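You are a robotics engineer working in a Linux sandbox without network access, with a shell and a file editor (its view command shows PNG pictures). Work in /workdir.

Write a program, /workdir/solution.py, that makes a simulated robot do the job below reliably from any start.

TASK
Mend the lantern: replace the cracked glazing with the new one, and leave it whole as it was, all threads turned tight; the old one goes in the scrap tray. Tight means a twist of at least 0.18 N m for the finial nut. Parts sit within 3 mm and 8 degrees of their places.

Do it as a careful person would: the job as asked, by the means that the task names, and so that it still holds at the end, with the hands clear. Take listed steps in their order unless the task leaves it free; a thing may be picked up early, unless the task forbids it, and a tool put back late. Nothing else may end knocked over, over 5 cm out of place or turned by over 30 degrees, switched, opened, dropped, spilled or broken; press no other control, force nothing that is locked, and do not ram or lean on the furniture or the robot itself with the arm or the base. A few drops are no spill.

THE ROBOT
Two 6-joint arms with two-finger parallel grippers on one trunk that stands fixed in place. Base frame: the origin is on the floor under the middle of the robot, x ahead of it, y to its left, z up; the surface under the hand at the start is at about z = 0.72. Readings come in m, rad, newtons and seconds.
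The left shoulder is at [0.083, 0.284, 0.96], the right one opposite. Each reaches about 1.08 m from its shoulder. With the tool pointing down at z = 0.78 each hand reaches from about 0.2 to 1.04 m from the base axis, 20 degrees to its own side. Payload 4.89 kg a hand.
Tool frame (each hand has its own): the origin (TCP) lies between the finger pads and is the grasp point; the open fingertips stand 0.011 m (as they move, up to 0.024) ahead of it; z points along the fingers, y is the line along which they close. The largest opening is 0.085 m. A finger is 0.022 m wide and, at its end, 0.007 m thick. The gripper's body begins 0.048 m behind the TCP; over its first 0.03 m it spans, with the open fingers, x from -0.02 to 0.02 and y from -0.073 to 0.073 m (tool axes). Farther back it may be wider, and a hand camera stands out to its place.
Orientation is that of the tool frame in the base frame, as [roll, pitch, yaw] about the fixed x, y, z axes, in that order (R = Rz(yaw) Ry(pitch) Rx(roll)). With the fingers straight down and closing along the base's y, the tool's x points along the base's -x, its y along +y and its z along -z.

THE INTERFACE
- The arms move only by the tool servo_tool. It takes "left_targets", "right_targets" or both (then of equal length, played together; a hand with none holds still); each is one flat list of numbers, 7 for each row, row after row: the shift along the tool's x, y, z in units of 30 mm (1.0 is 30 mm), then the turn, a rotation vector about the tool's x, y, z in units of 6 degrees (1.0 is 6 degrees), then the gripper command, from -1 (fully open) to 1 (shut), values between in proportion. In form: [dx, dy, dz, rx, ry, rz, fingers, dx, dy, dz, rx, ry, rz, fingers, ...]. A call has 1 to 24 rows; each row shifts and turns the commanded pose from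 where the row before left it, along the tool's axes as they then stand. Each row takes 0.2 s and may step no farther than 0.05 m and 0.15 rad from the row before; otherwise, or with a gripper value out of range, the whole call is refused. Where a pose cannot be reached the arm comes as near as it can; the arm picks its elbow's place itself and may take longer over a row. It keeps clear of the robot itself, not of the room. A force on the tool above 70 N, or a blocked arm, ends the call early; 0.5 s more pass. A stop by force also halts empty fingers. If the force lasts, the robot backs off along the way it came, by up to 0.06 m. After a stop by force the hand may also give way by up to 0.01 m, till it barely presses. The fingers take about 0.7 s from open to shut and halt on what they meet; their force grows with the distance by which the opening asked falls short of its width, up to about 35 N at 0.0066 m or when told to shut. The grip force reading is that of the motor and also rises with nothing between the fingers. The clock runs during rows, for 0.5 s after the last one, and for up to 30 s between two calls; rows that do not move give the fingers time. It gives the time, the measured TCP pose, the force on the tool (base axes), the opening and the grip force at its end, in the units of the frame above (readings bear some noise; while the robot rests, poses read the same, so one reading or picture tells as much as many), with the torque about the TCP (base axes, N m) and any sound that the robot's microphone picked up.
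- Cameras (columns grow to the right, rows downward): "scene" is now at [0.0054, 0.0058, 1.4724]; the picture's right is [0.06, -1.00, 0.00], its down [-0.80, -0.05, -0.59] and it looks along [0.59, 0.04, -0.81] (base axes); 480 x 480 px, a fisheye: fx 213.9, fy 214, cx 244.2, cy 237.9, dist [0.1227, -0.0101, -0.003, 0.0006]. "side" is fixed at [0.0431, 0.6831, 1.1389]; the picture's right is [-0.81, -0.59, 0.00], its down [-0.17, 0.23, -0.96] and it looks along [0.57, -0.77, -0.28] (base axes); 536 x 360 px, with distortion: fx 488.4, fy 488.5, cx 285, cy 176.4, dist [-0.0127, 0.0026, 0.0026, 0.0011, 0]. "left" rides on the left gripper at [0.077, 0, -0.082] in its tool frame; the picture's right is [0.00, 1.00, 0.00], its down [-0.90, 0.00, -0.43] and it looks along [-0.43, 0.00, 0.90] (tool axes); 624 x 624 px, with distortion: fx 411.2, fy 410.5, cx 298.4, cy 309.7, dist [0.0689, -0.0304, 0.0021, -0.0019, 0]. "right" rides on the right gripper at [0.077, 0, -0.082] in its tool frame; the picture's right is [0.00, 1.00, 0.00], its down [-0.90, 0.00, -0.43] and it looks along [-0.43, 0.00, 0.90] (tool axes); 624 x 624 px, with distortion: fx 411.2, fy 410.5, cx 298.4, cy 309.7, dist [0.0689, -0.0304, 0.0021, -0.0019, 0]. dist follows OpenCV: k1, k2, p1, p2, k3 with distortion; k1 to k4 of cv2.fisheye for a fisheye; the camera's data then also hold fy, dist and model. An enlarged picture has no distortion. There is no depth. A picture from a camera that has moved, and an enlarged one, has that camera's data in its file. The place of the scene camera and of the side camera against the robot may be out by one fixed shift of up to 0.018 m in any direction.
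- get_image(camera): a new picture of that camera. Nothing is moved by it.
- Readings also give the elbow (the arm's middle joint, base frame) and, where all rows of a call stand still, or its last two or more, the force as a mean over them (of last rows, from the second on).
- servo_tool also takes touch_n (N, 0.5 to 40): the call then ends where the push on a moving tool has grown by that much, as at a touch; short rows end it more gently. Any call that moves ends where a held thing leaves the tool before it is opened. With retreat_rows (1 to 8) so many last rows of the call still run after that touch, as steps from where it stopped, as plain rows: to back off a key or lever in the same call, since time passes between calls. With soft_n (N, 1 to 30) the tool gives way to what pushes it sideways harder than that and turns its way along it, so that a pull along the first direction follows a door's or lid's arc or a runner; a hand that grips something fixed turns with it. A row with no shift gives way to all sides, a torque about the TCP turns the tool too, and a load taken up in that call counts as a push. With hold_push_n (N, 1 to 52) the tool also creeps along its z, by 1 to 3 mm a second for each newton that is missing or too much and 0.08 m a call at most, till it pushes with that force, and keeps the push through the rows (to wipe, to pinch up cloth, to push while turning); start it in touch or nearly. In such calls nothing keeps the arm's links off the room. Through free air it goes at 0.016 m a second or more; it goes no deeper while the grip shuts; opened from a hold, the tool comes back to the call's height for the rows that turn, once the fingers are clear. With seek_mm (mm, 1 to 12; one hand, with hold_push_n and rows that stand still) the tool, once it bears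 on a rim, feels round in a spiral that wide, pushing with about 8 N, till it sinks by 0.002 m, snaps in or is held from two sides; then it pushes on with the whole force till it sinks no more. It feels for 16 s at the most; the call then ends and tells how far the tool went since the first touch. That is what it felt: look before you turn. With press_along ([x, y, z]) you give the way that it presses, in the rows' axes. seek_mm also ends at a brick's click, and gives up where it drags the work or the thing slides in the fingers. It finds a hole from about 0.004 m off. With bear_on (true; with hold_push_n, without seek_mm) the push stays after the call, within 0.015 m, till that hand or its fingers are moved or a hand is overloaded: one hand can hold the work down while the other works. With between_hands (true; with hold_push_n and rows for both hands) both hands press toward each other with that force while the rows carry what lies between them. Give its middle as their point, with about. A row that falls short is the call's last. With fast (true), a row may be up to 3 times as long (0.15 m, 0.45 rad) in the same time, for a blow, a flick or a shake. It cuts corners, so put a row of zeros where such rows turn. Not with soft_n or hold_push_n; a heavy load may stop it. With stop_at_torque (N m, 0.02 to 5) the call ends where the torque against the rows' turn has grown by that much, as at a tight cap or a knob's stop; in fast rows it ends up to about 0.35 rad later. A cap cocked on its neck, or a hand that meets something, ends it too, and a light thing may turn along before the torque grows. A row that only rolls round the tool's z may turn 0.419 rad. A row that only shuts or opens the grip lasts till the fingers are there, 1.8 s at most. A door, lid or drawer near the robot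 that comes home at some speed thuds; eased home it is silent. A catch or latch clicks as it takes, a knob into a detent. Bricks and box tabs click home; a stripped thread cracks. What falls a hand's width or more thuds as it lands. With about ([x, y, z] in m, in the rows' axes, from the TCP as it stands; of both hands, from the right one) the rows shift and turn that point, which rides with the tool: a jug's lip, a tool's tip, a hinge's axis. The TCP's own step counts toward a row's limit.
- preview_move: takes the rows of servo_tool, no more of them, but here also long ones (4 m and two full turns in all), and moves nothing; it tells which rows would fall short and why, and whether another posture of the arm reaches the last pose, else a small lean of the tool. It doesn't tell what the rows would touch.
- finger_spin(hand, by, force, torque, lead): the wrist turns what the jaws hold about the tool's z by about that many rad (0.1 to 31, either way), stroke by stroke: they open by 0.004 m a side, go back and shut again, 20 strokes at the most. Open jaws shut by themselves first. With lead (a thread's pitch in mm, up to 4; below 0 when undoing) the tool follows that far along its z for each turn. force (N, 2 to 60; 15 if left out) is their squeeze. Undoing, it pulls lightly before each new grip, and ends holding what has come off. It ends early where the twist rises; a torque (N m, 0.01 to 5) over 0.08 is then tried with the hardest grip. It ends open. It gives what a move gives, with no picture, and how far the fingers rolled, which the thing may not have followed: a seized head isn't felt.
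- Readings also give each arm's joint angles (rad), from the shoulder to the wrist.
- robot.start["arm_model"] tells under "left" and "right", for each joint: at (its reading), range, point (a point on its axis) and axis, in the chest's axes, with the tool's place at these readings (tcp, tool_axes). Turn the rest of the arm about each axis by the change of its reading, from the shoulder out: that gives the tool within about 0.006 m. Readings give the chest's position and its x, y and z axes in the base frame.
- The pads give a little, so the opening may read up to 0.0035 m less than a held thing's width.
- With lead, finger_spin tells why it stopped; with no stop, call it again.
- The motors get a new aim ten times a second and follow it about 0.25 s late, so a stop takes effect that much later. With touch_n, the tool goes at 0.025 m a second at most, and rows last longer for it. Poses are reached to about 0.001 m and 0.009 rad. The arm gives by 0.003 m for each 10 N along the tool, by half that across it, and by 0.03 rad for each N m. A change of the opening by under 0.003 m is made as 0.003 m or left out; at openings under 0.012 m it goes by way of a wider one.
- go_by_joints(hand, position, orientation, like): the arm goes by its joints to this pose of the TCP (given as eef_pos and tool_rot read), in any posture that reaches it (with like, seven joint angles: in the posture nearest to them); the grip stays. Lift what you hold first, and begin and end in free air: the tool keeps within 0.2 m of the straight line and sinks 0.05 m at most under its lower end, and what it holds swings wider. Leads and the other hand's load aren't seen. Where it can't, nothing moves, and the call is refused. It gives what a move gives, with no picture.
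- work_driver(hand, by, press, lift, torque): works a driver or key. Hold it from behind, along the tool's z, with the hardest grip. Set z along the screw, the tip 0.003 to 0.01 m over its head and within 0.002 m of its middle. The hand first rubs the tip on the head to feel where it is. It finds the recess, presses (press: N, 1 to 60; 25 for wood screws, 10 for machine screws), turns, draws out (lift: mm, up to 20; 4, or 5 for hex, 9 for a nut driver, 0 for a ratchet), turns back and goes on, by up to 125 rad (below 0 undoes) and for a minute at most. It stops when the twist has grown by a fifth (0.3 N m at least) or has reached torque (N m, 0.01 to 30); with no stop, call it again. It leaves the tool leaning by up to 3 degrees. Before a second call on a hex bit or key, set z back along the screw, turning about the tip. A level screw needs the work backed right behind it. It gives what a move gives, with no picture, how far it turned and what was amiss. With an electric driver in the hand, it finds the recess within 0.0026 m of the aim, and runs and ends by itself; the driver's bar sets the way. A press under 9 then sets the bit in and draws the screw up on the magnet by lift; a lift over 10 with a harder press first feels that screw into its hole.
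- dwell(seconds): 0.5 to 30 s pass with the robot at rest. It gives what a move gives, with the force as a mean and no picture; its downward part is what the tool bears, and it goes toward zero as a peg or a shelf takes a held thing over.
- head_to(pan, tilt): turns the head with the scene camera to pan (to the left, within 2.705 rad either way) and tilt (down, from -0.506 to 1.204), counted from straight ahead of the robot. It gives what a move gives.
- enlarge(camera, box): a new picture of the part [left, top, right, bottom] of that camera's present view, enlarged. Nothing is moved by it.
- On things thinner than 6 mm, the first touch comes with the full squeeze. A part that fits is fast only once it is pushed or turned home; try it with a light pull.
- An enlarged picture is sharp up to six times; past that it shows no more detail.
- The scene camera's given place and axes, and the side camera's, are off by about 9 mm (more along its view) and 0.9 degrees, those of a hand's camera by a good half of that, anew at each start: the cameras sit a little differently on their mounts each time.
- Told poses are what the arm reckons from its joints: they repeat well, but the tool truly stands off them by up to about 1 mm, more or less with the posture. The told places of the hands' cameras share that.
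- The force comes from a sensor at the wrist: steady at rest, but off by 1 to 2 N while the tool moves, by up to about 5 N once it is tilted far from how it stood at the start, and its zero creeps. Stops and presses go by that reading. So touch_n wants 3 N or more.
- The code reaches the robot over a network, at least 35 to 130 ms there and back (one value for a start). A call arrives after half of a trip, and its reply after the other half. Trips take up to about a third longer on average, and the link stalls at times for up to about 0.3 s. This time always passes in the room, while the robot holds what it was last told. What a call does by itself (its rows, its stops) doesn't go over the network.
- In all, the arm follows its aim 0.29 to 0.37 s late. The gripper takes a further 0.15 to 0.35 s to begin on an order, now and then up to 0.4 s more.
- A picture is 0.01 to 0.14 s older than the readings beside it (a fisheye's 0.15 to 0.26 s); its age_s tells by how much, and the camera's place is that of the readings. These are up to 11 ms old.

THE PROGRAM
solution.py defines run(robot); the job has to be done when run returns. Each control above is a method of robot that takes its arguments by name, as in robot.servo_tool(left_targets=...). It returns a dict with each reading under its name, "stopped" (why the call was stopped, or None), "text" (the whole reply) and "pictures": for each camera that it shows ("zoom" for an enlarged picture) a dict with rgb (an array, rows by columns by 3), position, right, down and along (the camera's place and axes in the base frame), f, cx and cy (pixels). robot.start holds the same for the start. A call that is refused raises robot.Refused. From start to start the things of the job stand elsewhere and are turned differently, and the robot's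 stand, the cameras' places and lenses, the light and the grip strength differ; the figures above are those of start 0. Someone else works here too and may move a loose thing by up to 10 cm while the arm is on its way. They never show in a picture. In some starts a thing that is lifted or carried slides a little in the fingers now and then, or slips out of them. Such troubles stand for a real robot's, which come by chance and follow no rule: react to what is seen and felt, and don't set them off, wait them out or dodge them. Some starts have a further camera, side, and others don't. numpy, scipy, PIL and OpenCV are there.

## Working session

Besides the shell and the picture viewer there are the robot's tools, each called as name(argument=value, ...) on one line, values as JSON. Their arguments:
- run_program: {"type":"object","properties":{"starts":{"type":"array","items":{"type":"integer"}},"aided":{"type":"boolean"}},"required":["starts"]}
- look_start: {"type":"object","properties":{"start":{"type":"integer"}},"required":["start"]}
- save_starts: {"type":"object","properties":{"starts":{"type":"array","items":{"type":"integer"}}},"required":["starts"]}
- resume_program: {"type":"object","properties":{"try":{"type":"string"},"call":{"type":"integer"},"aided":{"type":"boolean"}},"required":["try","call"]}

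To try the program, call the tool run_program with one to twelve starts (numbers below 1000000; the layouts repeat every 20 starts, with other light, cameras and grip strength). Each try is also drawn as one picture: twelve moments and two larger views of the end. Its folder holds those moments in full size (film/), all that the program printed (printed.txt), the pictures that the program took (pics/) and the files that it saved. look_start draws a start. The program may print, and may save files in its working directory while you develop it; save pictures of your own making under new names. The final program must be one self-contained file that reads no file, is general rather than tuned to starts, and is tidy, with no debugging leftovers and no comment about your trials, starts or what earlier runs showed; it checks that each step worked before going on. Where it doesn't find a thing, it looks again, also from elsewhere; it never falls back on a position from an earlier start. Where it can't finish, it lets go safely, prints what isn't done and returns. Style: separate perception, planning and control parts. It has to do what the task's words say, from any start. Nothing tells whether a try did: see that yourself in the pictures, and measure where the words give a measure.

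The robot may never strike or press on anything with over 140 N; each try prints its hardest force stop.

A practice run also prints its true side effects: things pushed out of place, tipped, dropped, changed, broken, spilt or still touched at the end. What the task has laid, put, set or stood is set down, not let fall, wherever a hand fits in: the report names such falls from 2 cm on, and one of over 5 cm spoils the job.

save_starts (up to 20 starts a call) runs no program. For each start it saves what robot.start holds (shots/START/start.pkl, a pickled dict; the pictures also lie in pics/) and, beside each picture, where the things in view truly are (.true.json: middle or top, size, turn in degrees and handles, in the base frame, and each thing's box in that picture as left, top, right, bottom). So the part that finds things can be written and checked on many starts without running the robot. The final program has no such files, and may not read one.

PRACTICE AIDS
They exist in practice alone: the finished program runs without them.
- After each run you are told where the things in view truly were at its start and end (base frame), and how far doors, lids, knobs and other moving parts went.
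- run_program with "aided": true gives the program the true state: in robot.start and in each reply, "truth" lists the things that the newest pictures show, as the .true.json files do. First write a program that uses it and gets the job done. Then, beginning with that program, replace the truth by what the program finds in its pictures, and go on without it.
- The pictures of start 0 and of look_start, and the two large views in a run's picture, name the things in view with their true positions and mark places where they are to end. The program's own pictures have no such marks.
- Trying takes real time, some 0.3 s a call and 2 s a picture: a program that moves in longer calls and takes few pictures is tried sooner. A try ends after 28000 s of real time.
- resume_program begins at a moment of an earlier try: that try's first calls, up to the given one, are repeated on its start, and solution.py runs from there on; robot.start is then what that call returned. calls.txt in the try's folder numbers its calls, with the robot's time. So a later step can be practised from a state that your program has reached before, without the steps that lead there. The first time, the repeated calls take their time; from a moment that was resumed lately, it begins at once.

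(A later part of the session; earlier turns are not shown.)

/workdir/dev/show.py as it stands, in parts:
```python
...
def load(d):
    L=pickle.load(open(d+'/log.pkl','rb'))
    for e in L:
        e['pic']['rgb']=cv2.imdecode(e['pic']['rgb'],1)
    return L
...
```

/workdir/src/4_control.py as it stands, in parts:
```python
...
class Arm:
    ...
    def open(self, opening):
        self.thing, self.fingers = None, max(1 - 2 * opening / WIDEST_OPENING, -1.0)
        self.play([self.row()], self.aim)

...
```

run_program(starts=[312,313,314,315,316,317,318,319,320,321,322,323], aided=true)

```text
start 312: the program ran to its end; ended at 504 s after 405 calls; force stops 0; side effects: none; picture: runs/024_start312/film.png
truly, at the start (base frame, m): new glazing middle [0.519, 0.1, 0.757], turned 124.0 degrees; lantern roof middle [0.54, -0.1, 0.846], turned -90.0 degrees; finial nut middle [0.54, -0.1, 0.874], turned -90.0 degrees; cracked glazing middle [0.54, -0.1, 0.811], turned -90.0 degrees; lantern scrap top [0.54, -0.265, 0.733], turned -90.0 degrees; scrap tray middle [0.54, -0.265, 0.74], turned -90.0 degrees; lantern foot middle [0.54, -0.1, 0.799], turned -90.0 degrees
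truly, at the end (base frame, m): new glazing middle [0.54, -0.101, 0.811], turned 150.0 degrees; lantern roof middle [0.54, -0.101, 0.846], turned -90.0 degrees; finial nut middle [0.54, -0.101, 0.874], turned -8.0 degrees; cracked glazing middle [0.541, -0.266, 0.761], turned -90.0 degrees; lantern scrap top [0.54, -0.265, 0.733], turned -90.0 degrees; scrap tray middle [0.54, -0.265, 0.74], turned -90.0 degrees
The lantern is mended; its nut stood a twist of 0.31 N m.

start 313: the program ran to its end; ended at 580 s after 439 calls; force stops 0; side effects: none; picture: runs/024_start313/film.png
truly, at the start (base frame, m): new glazing middle [0.558, 0.121, 0.757], turned -152.0 degrees; lantern roof middle [0.54, 0.0, 0.846], turned -90.0 degrees; finial nut middle [0.54, 0.0, 0.874], turned -90.0 degrees; cracked glazing middle [0.54, 0.0, 0.811], turned -90.0 degrees; lantern scrap top [0.54, -0.165, 0.733], turned -90.0 degrees; lantern foot middle [0.54, 0.0, 0.799], turned -90.0 degrees; scrap tray middle [0.54, -0.165, 0.74], turned -90.0 degrees; stern lantern board middle [0.59, 0.0, 0.724], turned -90.0 degrees
truly, at the end (base frame, m): new glazing middle [0.539, 0.002, 0.811], turned -150.0 degrees; lantern roof middle [0.539, 0.002, 0.846], turned -90.0 degrees; finial nut middle [0.539, 0.001, 0.874], turned -10.0 degrees; cracked glazing middle [0.542, -0.164, 0.761], turned -90.0 degrees; lantern scrap top [0.54, -0.164, 0.733], turned -90.0 degrees
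Trouble: the finial nut slipped out of the fingers.
The lantern is mended; its nut stood a twist of 0.32 N m.

start 314: the program ran to its end; ended at 549 s after 447 calls; force stops 0; side effects: none; picture: runs/024_start314/film.png
truly, at the start (base frame, m): new glazing middle [0.727, 0.24, 0.757], turned 90.0 degrees; lantern roof middle [0.69, 0.05, 0.846], turned -90.0 degrees; finial nut middle [0.69, 0.05, 0.874], turned -90.0 degrees; cracked glazing middle [0.69, 0.05, 0.811], turned -90.0 degrees; lantern scrap top [0.69, -0.115, 0.733], turned -90.0 degrees; scrap tray middle [0.69, -0.115, 0.74], turned -90.0 degrees
truly, at the end (base frame, m): new glazing middle [0.69, 0.048, 0.811], turned 90.0 degrees; lantern roof middle [0.69, 0.048, 0.846], turned -90.0 degrees; finial nut middle [0.69, 0.048, 0.874], turned -27.0 degrees; cracked glazing middle [0.691, -0.115, 0.761], turned -90.0 degrees; lantern scrap top [0.69, -0.116, 0.733], turned -90.0 degrees
The lantern is mended; its nut stood a twist of 0.32 N m.

start 315: the program ran to its end; ended at 700 s after 545 calls; force stops 0; side effects: none; picture: runs/024_start315/film.png
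truly, at the start (base frame, m): new glazing middle [0.625, 0.142, 0.757], turned -19.0 degrees; lantern roof middle [0.59, 0.0, 0.846], turned -90.0 degrees; finial nut middle [0.59, 0.0, 0.874], turned -90.0 degrees; cracked glazing middle [0.59, 0.0, 0.811], turned -90.0 degrees; lantern scrap top [0.59, -0.165, 0.733], turned -90.0 degrees; scrap tray middle [0.59, -0.165, 0.74], turned -90.0 degrees; lantern foot middle [0.59, 0.0, 0.799], turned -90.0 degrees; stern lantern board middle [0.64, 0.0, 0.724], turned -90.0 degrees; stern lantern leaflet middle [0.889, -0.063, 0.853], turned -92.0 degrees
truly, at the end (base frame, m): new glazing middle [0.59, 0.0, 0.811], turned -30.0 degrees; lantern roof middle [0.59, 0.0, 0.846], turned -90.0 degrees; finial nut middle [0.59, 0.0, 0.874], turned -11.0 degrees; cracked glazing middle [0.59, -0.165, 0.761], turned -90.0 degrees; lantern scrap top [0.59, -0.165, 0.733], turned -90.0 degrees
Trouble: the roof slipped out of the fingers.
The lantern is mended; its nut stood a twist of 0.32 N m.

start 316: the program ran to its end; ended at 510 s after 398 calls; force stops 0; side effects: none; picture: runs/024_start316/film.png
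truly, at the start (base frame, m): new glazing middle [0.588, 0.197, 0.757], turned -3.0 degrees; lantern roof middle [0.59, 0.0, 0.846], turned -90.0 degrees; finial nut middle [0.59, 0.0, 0.874], turned -90.0 degrees; cracked glazing middle [0.59, 0.0, 0.811], turned -90.0 degrees; lantern scrap top [0.59, -0.165, 0.733], turned -90.0 degrees; scrap tray middle [0.59, -0.165, 0.74], turned -90.0 degrees; lantern foot middle [0.59, 0.0, 0.799], turned -90.0 degrees; stern lantern board middle [0.64, 0.0, 0.724], turned -90.0 degrees; stern lantern leaflet middle [0.897, -0.114, 0.853], turned -87.0 degrees
truly, at the end (base frame, m): new glazing middle [0.588, 0.001, 0.811], turned -29.0 degrees; lantern roof middle [0.588, 0.001, 0.846], turned -89.0 degrees; finial nut middle [0.588, 0.001, 0.874], turned -8.0 degrees; cracked glazing middle [0.592, -0.164, 0.761], turned -90.0 degrees; lantern scrap top [0.59, -0.165, 0.733], turned -90.0 degrees
The lantern is mended; its nut stood a twist of 0.35 N m.

start 317: the program ran to its end; ended at 498 s after 407 calls; force stops 0; side effects: none; picture: runs/024_start317/film.png
truly, at the start (base frame, m): new glazing middle [0.423, 0.191, 0.757], turned -131.0 degrees; lantern roof middle [0.49, 0.0, 0.846], turned -90.0 degrees; finial nut middle [0.49, 0.0, 0.874], turned -90.0 degrees; cracked glazing middle [0.49, 0.0, 0.811], turned -90.0 degrees; lantern scrap top [0.49, -0.165, 0.733], turned -90.0 degrees; scrap tray middle [0.49, -0.165, 0.74], turned -90.0 degrees; lantern foot middle [0.49, 0.0, 0.799], turned -90.0 degrees; stern lantern board middle [0.54, 0.0, 0.724], turned -90.0 degrees; stern lantern leaflet middle [0.802, 0.107, 0.853], turned -85.0 degrees
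truly, at the end (base frame, m): new glazing middle [0.489, -0.003, 0.811], turned -151.0 degrees; lantern roof middle [0.489, -0.003, 0.846], turned -91.0 degrees; finial nut middle [0.49, -0.003, 0.874], turned -40.0 degrees; cracked glazing middle [0.492, -0.165, 0.761], turned -90.0 degrees; lantern scrap top [0.49, -0.165, 0.733], turned -90.0 degrees
The lantern is mended; its nut stood a twist of 0.32 N m.

start 318: the program ran to its end; ended at 671 s after 476 calls; force stops 0; side effects: none; picture: runs/024_start318/film.png
truly, at the start (base frame, m): new glazing middle [0.496, 0.066, 0.753], turned -106.0 degrees; lantern roof middle [0.59, -0.05, 0.846], turned -90.0 degrees; finial nut middle [0.59, -0.05, 0.874], turned -90.0 degrees; cracked glazing middle [0.59, -0.05, 0.811], turned -90.0 degrees; lantern scrap top [0.59, -0.215, 0.733], turned -90.0 degrees; scrap tray middle [0.59, -0.215, 0.74], turned -90.0 degrees; lantern foot middle [0.59, -0.05, 0.799], turned -90.0 degrees; stern lantern board middle [0.64, -0.05, 0.724], turned -90.0 degrees
truly, at the end (base frame, m): new glazing middle [0.59, -0.05, 0.811], turned -90.0 degrees; lantern roof middle [0.59, -0.05, 0.846], turned -90.0 degrees; finial nut middle [0.59, -0.05, 0.874], turned -7.0 degrees; cracked glazing middle [0.591, -0.214, 0.761], turned -90.0 degrees; lantern scrap top [0.59, -0.215, 0.733], turned -90.0 degrees
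Trouble: the roof slipped out of the fingers.
The lantern is mended; its nut stood a twist of 0.32 N m.

start 319: the program ran to its end; ended at 538 s after 397 calls; force stops 0; side effects: none; picture: runs/024_start319/film.png
truly, at the start (base frame, m): new glazing middle [0.635, 0.084, 0.757], turned 136.0 degrees; lantern roof middle [0.59, -0.05, 0.846], turned -90.0 degrees; finial nut middle [0.59, -0.05, 0.874], turned -90.0 degrees; cracked glazing middle [0.59, -0.05, 0.811], turned -90.0 degrees; lantern scrap top [0.59, -0.215, 0.733], turned -90.0 degrees; scrap tray middle [0.59, -0.215, 0.74], turned -90.0 degrees; lantern foot middle [0.59, -0.05, 0.799], turned -90.0 degrees
truly, at the end (base frame, m): new glazing middle [0.586, -0.048, 0.811], turned 150.0 degrees; lantern roof middle [0.586, -0.048, 0.846], turned -90.0 degrees; finial nut middle [0.587, -0.048, 0.874], turned -8.0 degrees; cracked glazing middle [0.589, -0.214, 0.761], turned -90.0 degrees; lantern scrap top [0.589, -0.214, 0.733], turned -90.0 degrees
The lantern is mended; its nut stood a twist of 0.32 N m.

start 320: the program ran to its end; ended at 499 s after 403 calls; force stops 0; side effects: none; picture: runs/024_start320/film.png
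truly, at the start (base frame, m): new glazing middle [0.504, 0.278, 0.757], turned 34.0 degrees; lantern roof middle [0.49, 0.05, 0.846], turned -90.0 degrees; finial nut middle [0.49, 0.05, 0.874], turned -90.0 degrees; cracked glazing middle [0.49, 0.05, 0.811], turned -90.0 degrees; lantern scrap top [0.49, -0.115, 0.733], turned -90.0 degrees; scrap tray middle [0.49, -0.115, 0.74], turned -90.0 degrees; lantern foot middle [0.49, 0.05, 0.799], turned -90.0 degrees; stern lantern board middle [0.54, 0.05, 0.724], turned -90.0 degrees
truly, at the end (base frame, m): new glazing middle [0.488, 0.048, 0.811], turned 30.0 degrees; lantern roof middle [0.488, 0.048, 0.846], turned -90.0 degrees; finial nut middle [0.488, 0.048, 0.874], turned -39.0 degrees; cracked glazing middle [0.491, -0.116, 0.761], turned -90.0 degrees; lantern scrap top [0.489, -0.116, 0.733], turned -90.0 degrees
The lantern is mended; its nut stood a twist of 0.30 N m.

start 321: the program ran to its end; ended at 541 s after 399 calls; force stops 0; side effects: none; picture: runs/024_start321/film.png
truly, at the start (base frame, m): new glazing middle [0.601, 0.081, 0.757], turned -21.0 degrees; lantern roof middle [0.59, -0.05, 0.846], turned -90.0 degrees; finial nut middle [0.59, -0.05, 0.874], turned -90.0 degrees; cracked glazing middle [0.59, -0.05, 0.811], turned -90.0 degrees; lantern scrap top [0.59, -0.215, 0.733], turned -90.0 degrees; lantern foot middle [0.59, -0.05, 0.799], turned -90.0 degrees; scrap tray middle [0.59, -0.215, 0.74], turned -90.0 degrees; stern lantern board middle [0.64, -0.05, 0.724], turned -90.0 degrees
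truly, at the end (base frame, m): new glazing middle [0.59, -0.05, 0.811], turned -30.0 degrees; lantern roof middle [0.59, -0.05, 0.846], turned -90.0 degrees; finial nut middle [0.59, -0.05, 0.874], turned -8.0 degrees; cracked glazing middle [0.592, -0.214, 0.761], turned -90.0 degrees; lantern scrap top [0.59, -0.215, 0.733], turned -90.0 degrees
The lantern is mended; its nut stood a twist of 0.31 N m.

start 322: the program ran to its end; ended at 663 s after 493 calls; force stops 0; side effects: none; picture: runs/024_start322/film.png
truly, at the start (base frame, m): new glazing middle [0.662, 0.174, 0.757], turned 166.0 degrees; lantern roof middle [0.64, -0.05, 0.846], turned -90.0 degrees; finial nut middle [0.64, -0.05, 0.874], turned -90.0 degrees; cracked glazing middle [0.64, -0.05, 0.811], turned -90.0 degrees; lantern scrap top [0.64, -0.215, 0.733], turned -90.0 degrees; scrap tray middle [0.64, -0.215, 0.74], turned -90.0 degrees; lantern foot middle [0.64, -0.05, 0.799], turned -90.0 degrees; stern lantern board middle [0.69, -0.05, 0.724], turned -90.0 degrees
truly, at the end (base frame, m): new glazing middle [0.638, -0.049, 0.811], turned 150.0 degrees; lantern roof middle [0.637, -0.049, 0.846], turned -90.0 degrees; finial nut middle [0.638, -0.049, 0.874], turned -9.0 degrees; cracked glazing middle [0.641, -0.214, 0.761], turned -90.0 degrees; lantern scrap top [0.639, -0.215, 0.733], turned -90.0 degrees
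Trouble: the finial nut slipped out of the fingers.
The lantern is mended; its nut stood a twist of 0.33 N m.

start 323: the program ran to its end; ended at 538 s after 405 calls; force stops 0; side effects: none; picture: runs/024_start323/film.png
truly, at the start (base frame, m): new glazing middle [0.555, 0.016, 0.757], turned 178.0 degrees; lantern roof middle [0.54, -0.1, 0.846], turned -90.0 degrees; finial nut middle [0.54, -0.1, 0.874], turned -90.0 degrees; cracked glazing middle [0.54, -0.1, 0.811], turned -90.0 degrees; lantern scrap top [0.54, -0.265, 0.733], turned -90.0 degrees; lantern foot middle [0.54, -0.1, 0.799], turned -90.0 degrees; stern lantern board middle [0.59, -0.1, 0.724], turned -90.0 degrees; scrap tray middle [0.54, -0.265, 0.74], turned -90.0 degrees; stern lantern leaflet middle [0.862, -0.176, 0.853], turned -95.0 degrees
truly, at the end (base frame, m): new glazing middle [0.54, -0.099, 0.811], turned 150.0 degrees; lantern roof middle [0.54, -0.099, 0.846], turned -90.0 degrees; finial nut middle [0.54, -0.099, 0.874], turned -11.0 degrees; cracked glazing middle [0.538, -0.264, 0.761], turned -90.0 degrees; lantern scrap top [0.54, -0.264, 0.733], turned -90.0 degrees; scrap tray middle [0.54, -0.264, 0.74], turned -90.0 degrees
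The lantern is mended; its nut stood a twist of 0.35 N m.
```

View /workdir/runs/024_start319/film.png

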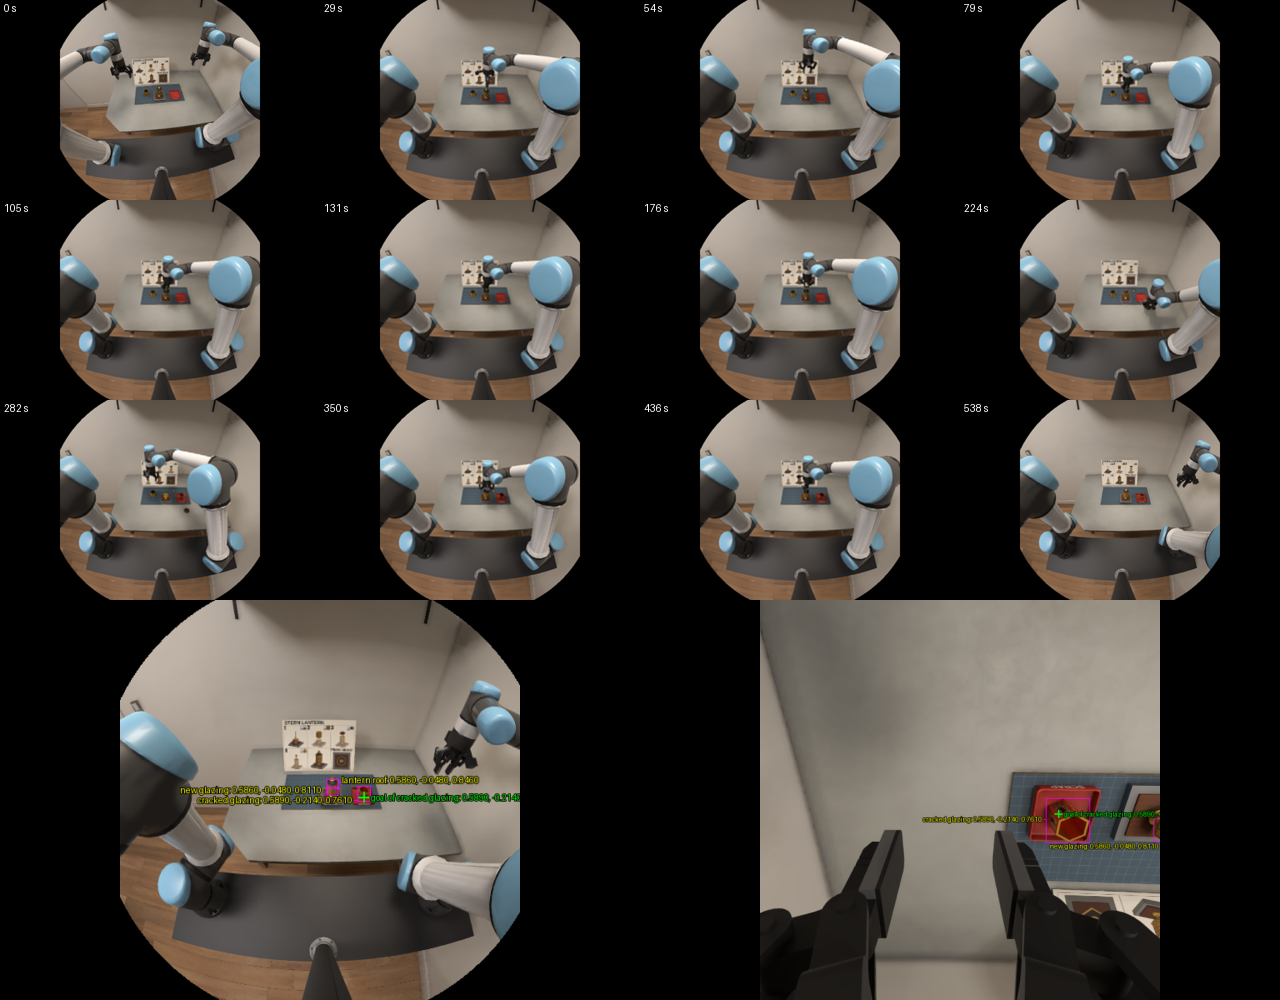

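```bash
cd /workdir && cat > dev/drift.py <<'E'
import sys,glob,pickle,numpy as np
np.set_printoptions(suppress=True,precision=1)
for d in sorted(sum([glob.glob(p) for p in sys.argv[1:]],[])):
    L=pickle.load(open(d+'/log.pkl','rb')); p0=last=None; out=[]
    for i,e in enumerate(L):
        t=e['truth'].get('lantern foot')
        if not t: continue
        p=np.array(t['centre'][:2])*1000
        if p0 is None: p0=last=p
        if np.linalg.norm(p-last)>.5: out.append(f"p{i}:{p-p0}"); last=p
    print(d[5:],len(L),*out)
E
python3 dev/drift.py 'runs/024*' 'runs/023*'; cat runs/024_start319/printed.txt | tail -5; ls runs/024_start319
```

```text
023_start300 99 p94:[0. 1.]
023_start301 106 p96:[-1.  0.] p101:[-1. -1.]
023_start302 107 p102:[1. 0.]
023_start303 130 p18:[-1.  1.]
023_start304 193 p188:[0. 1.]
023_start305 144 p108:[-1.  1.]
023_start306 91 p86:[1. 0.]
023_start307 85 p49:[1. 2.] p75:[1. 1.] p80:[1. 2.]
023_start308 84 p79:[0. 1.]
023_start309 85 p80:[ 0. -2.]
023_start310 84 p18:[ 0. -1.]
023_start311 91 p86:[-1.  0.]
024_start312 84 p79:[ 0. -1.]
024_start313 92 p87:[-1.  1.]
024_start314 92 p18:[ 0. -1.] p87:[ 0. -2.]
024_start315 114
024_start316 84 p18:[-1.  0.] p79:[-2.  1.]
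024_start317 84 p18:[ 0. -2.] p79:[ 0. -3.]
024_start318 100 p77:[0. 1.] p78:[0. 0.]
024_start319 84 p18:[-2.  1.] p79:[-3.  2.]
024_start320 85 p18:[-1.  0.] p25:[-1. -1.] p80:[-2. -2.]
024_start321 84
024_start322 101 p18:[0. 1.] p28:[-1.  1.] p96:[-2.  1.]
024_start323 85 p25:[0. 1.]
The lantern is mended; its nut stood a twist of 0.32 N m.
calls.txt
film
film.png
log.pkl
out.txt
pics
printed.txt
solution.py
```

```bash
cd /workdir && for s in 024_start319 024_start317 024_start320 024_start316 024_start314 024_start322 023_start309 024_start321 024_start315; do echo == $s $(grep -m1 calibrated runs/$s/out.txt | sed 's/.*err/cal err/'); grep -E "see finial nut .approach|hold finial nut .pick" runs/$s/out.txt | sed -e 's/ c[0-9]* / /' -e 's/finial nut//' -e 's/<[a-z_]*//' -e 's/lean.*err/err/' -e 's/tilt.*//' -e 's/\[approach\] q0... \[[^]]*\]//' | tr '\n' ';' | tr -s ' '; echo; done
```

```text
== 024_start319 cal err [-2.1 1. 0.3] tilt 0
p16 see err [-2.1 0.7 1.9] ;p17 see err [-1.7 0.7 0.9] ;p18 hold [pick] q0.95 [-0.7 0.3 13.1] err [-0.9 0. 1.1] ;p66 see err [-2.1 1.1 1.3] ;p67 see err [-2.1 0.9 1.3] ;p68 hold [pick] q0.83 [-1.2 0.1 12.9] err [-1.6 0.4 0.6] ;p77 see err [-1.6 0.6 1.2] ;p78 see err [-1.4 0.5 1. ] ;
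== 024_start317 cal err [-0.4 -1.1 -0.1] tilt 0
p16 see err [-1.2 -0.9 1.3] ;p17 see err [-0.6 -1. 0.3] ;p18 hold [pick] q0.90 [ 0.2 0.7 14. ] err [ 0.4 -0.8 -0.5] ;p66 see err [-1.2 -0.5 1.1] ;p67 see err [-1. -0.5 0.9] ;p68 hold [pick] q0.88 [-1. -0.8 12.3] err [-0.6 -0.2 0.1] ;p77 see err [-0.8 -0.7 0.8] ;p78 see err [-0.5 -0.4 0.4] ;
== 024_start320 cal err [-0.8 -1.4 0.7] tilt 0
p16 see err [-0.9 -1.2 1.3] ;p17 see err [-0.8 -1.2 1.1] ;p18 hold [pick] q0.93 [-0.4 0.3 12.1] err [ 0.2 -0.8 1.2] ;p66 see err [-1.1 -1.7 1.4] ;p67 see err [-1. -1.6 1.1] ;p68 hold [pick] q0.90 [-0.3 -0. 12.2] err [-1.3 -1.1 1. ] ;p78 see err [-1. -0.8 1.2] ;p79 see err [-0.9 -1. 1.1] ;
== 024_start316 cal err [-0.4 0.8 0. ] tilt 0
p16 see err [-0.9 0.7 0.7] ;p17 see err [-0.8 0.6 0.2] ;p18 hold [pick] q0.95 [ 0. -0.2 12.1] err [-0.4 0.7 -0. ] ;p66 see err [-1.1 0.5 1. ] ;p67 see err [-1.3 0.4 0.4] ;p68 hold [pick] q0.87 [-1.4 0.8 12.8] err [-0.7 0.9 -0.1] ;p77 see err [-1.4 0.8 0.9] ;p78 see err [-1.2 0.7 0.2] ;
== 024_start314 cal err [ 0.8 -1.4 -0.6] tilt 0
p16 see err [ 0.9 -1.4 -0. ] ;p17 see err [ 0.6 -1.3 -0.4] ;p18 hold [pick] q0.86 [ 0.7 0.7 13.3] err [ 0.8 -1.6 -0. ] ;p73 see err [ 0.8 -1.3 0.4] ;p74 see err [ 1. -1.4 0.1] ;p75 hold [pick] q0.89 [-0.5 -0.6 11.4] err [ 0.9 -1.4 -0.3] ;p85 see err [ 0.3 -1.4 0.3] ;p86 see err [ 0.6 -1.5 -0.5] ;
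== 024_start322 cal err [-0.9 -0.3 -1.4] tilt 0
p16 see err [-1.1 -0.1 -0. ] ;p17 see err [-0.9 -0.2 -0.8] ;p26 see err [-1.7 -1. -0.7] ;p27 see err [-1.3 -1.1 -0.9] ;p28 hold [pick] q0.94 [ 0.9 -0.1 13.4] err [-0.3 -0.5 -1.4] ;p83 see err [-1. -1. -0.3] ;p84 see err [-1.1 -0.8 -0.6] ;p85 hold [pick] q0.87 [-0.4 0.4 13.7] err [-0.7 -0.2 -1.3] ;p94 see err [-0.8 -0.5 -0.5] ;p95 see err [-0.6 -0.5 -1. ] ;
== 023_start309 cal err [ 0.7 -0.2 -0.5] tilt 0
p16 see err [ 0.6 -0.3 -0.1] ;p17 see err [ 0.5 -0.5 -0.4] ;p18 hold [pick] q0.86 [ 0.8 0.9 12.2] err [ 1.5 -0.8 0.2] ;p66 see err [ 0.4 -0.4 0.1] ;p67 see err [ 0.5 -0.4 -0.4] ;p68 hold [pick] q0.91 [ 0.3 -0.4 13.5] err [ 0.4 -0.5 0.1] ;p78 see err [ 0.8 -0.3 0. ] ;p79 see err [ 0.9 0.1 -0.4] ;
== 024_start321 cal err [-0.5 0.4 -0.3] tilt 0
p16 see err [-0.6 0.4 0.2] ;p17 see err [-0.7 0.6 0. ] ;p18 hold [pick] q0.94 [-0. -0.2 12.4] err [-0.1 0.6 -0.2] ;p66 see err [-1.1 0.3 0.4] ;p67 see err [-1.1 0.4 0. ] ;p68 hold [pick] q0.94 [ 0.5 0.5 12.5] err [-0.6 0.2 0.5] ;p77 see err [-0.9 0.8 0.4] ;p78 see err [-1.1 0.5 -0.1] ;
== 024_start315 cal err [0.8 0.2 0.5] tilt 0
p16 see err [0.2 0.2 1.5] ;p17 see err [0.3 0.3 1.1] ;p18 hold [pick] q0.91 [ 0.7 0.3 13.7] err [ 0.8 -0.3 0.5] ;p96 see err [0.3 0.4 1.5] ;p97 see err [0.4 0.1 1.4] ;p98 hold [pick] q0.91 [ 0.1 -0.6 12.3] err [0.9 0.1 0.4] ;p107 see err [ 0.3 -0.3 1.2] ;p108 see err [ 0.3 -0.2 1.1] ;
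```

```bash
cd /workdir; cat mk.sh; wc -l src/*.py; ls runs | tail -30
```

```text
#!/bin/bash
cd /workdir
cat src/[1-5]_*.py > solution.py
[ -n "$1" ] && cat dev/harness.py >> solution.py
[ -n "$2" ] && cat "$2" >> solution.py
python3 -c "import ast;exec(open('solution.py').read())" && wc -l solution.py
  276 src/1_geometry.py
  356 src/2_perception.py
  358 src/3_planning.py
  233 src/4_control.py
  487 src/5_job.py
 1710 total
022_start202
022_start204
022_start205
022_start206
022_start208
022_start209
023_start300
023_start301
023_start302
023_start303
023_start304
023_start305
023_start306
023_start307
023_start308
023_start309
023_start310
023_start311
024_start312
024_start313
024_start314
024_start315
024_start316
024_start317
024_start318
024_start319
024_start320
024_start321
024_start322
024_start323
```

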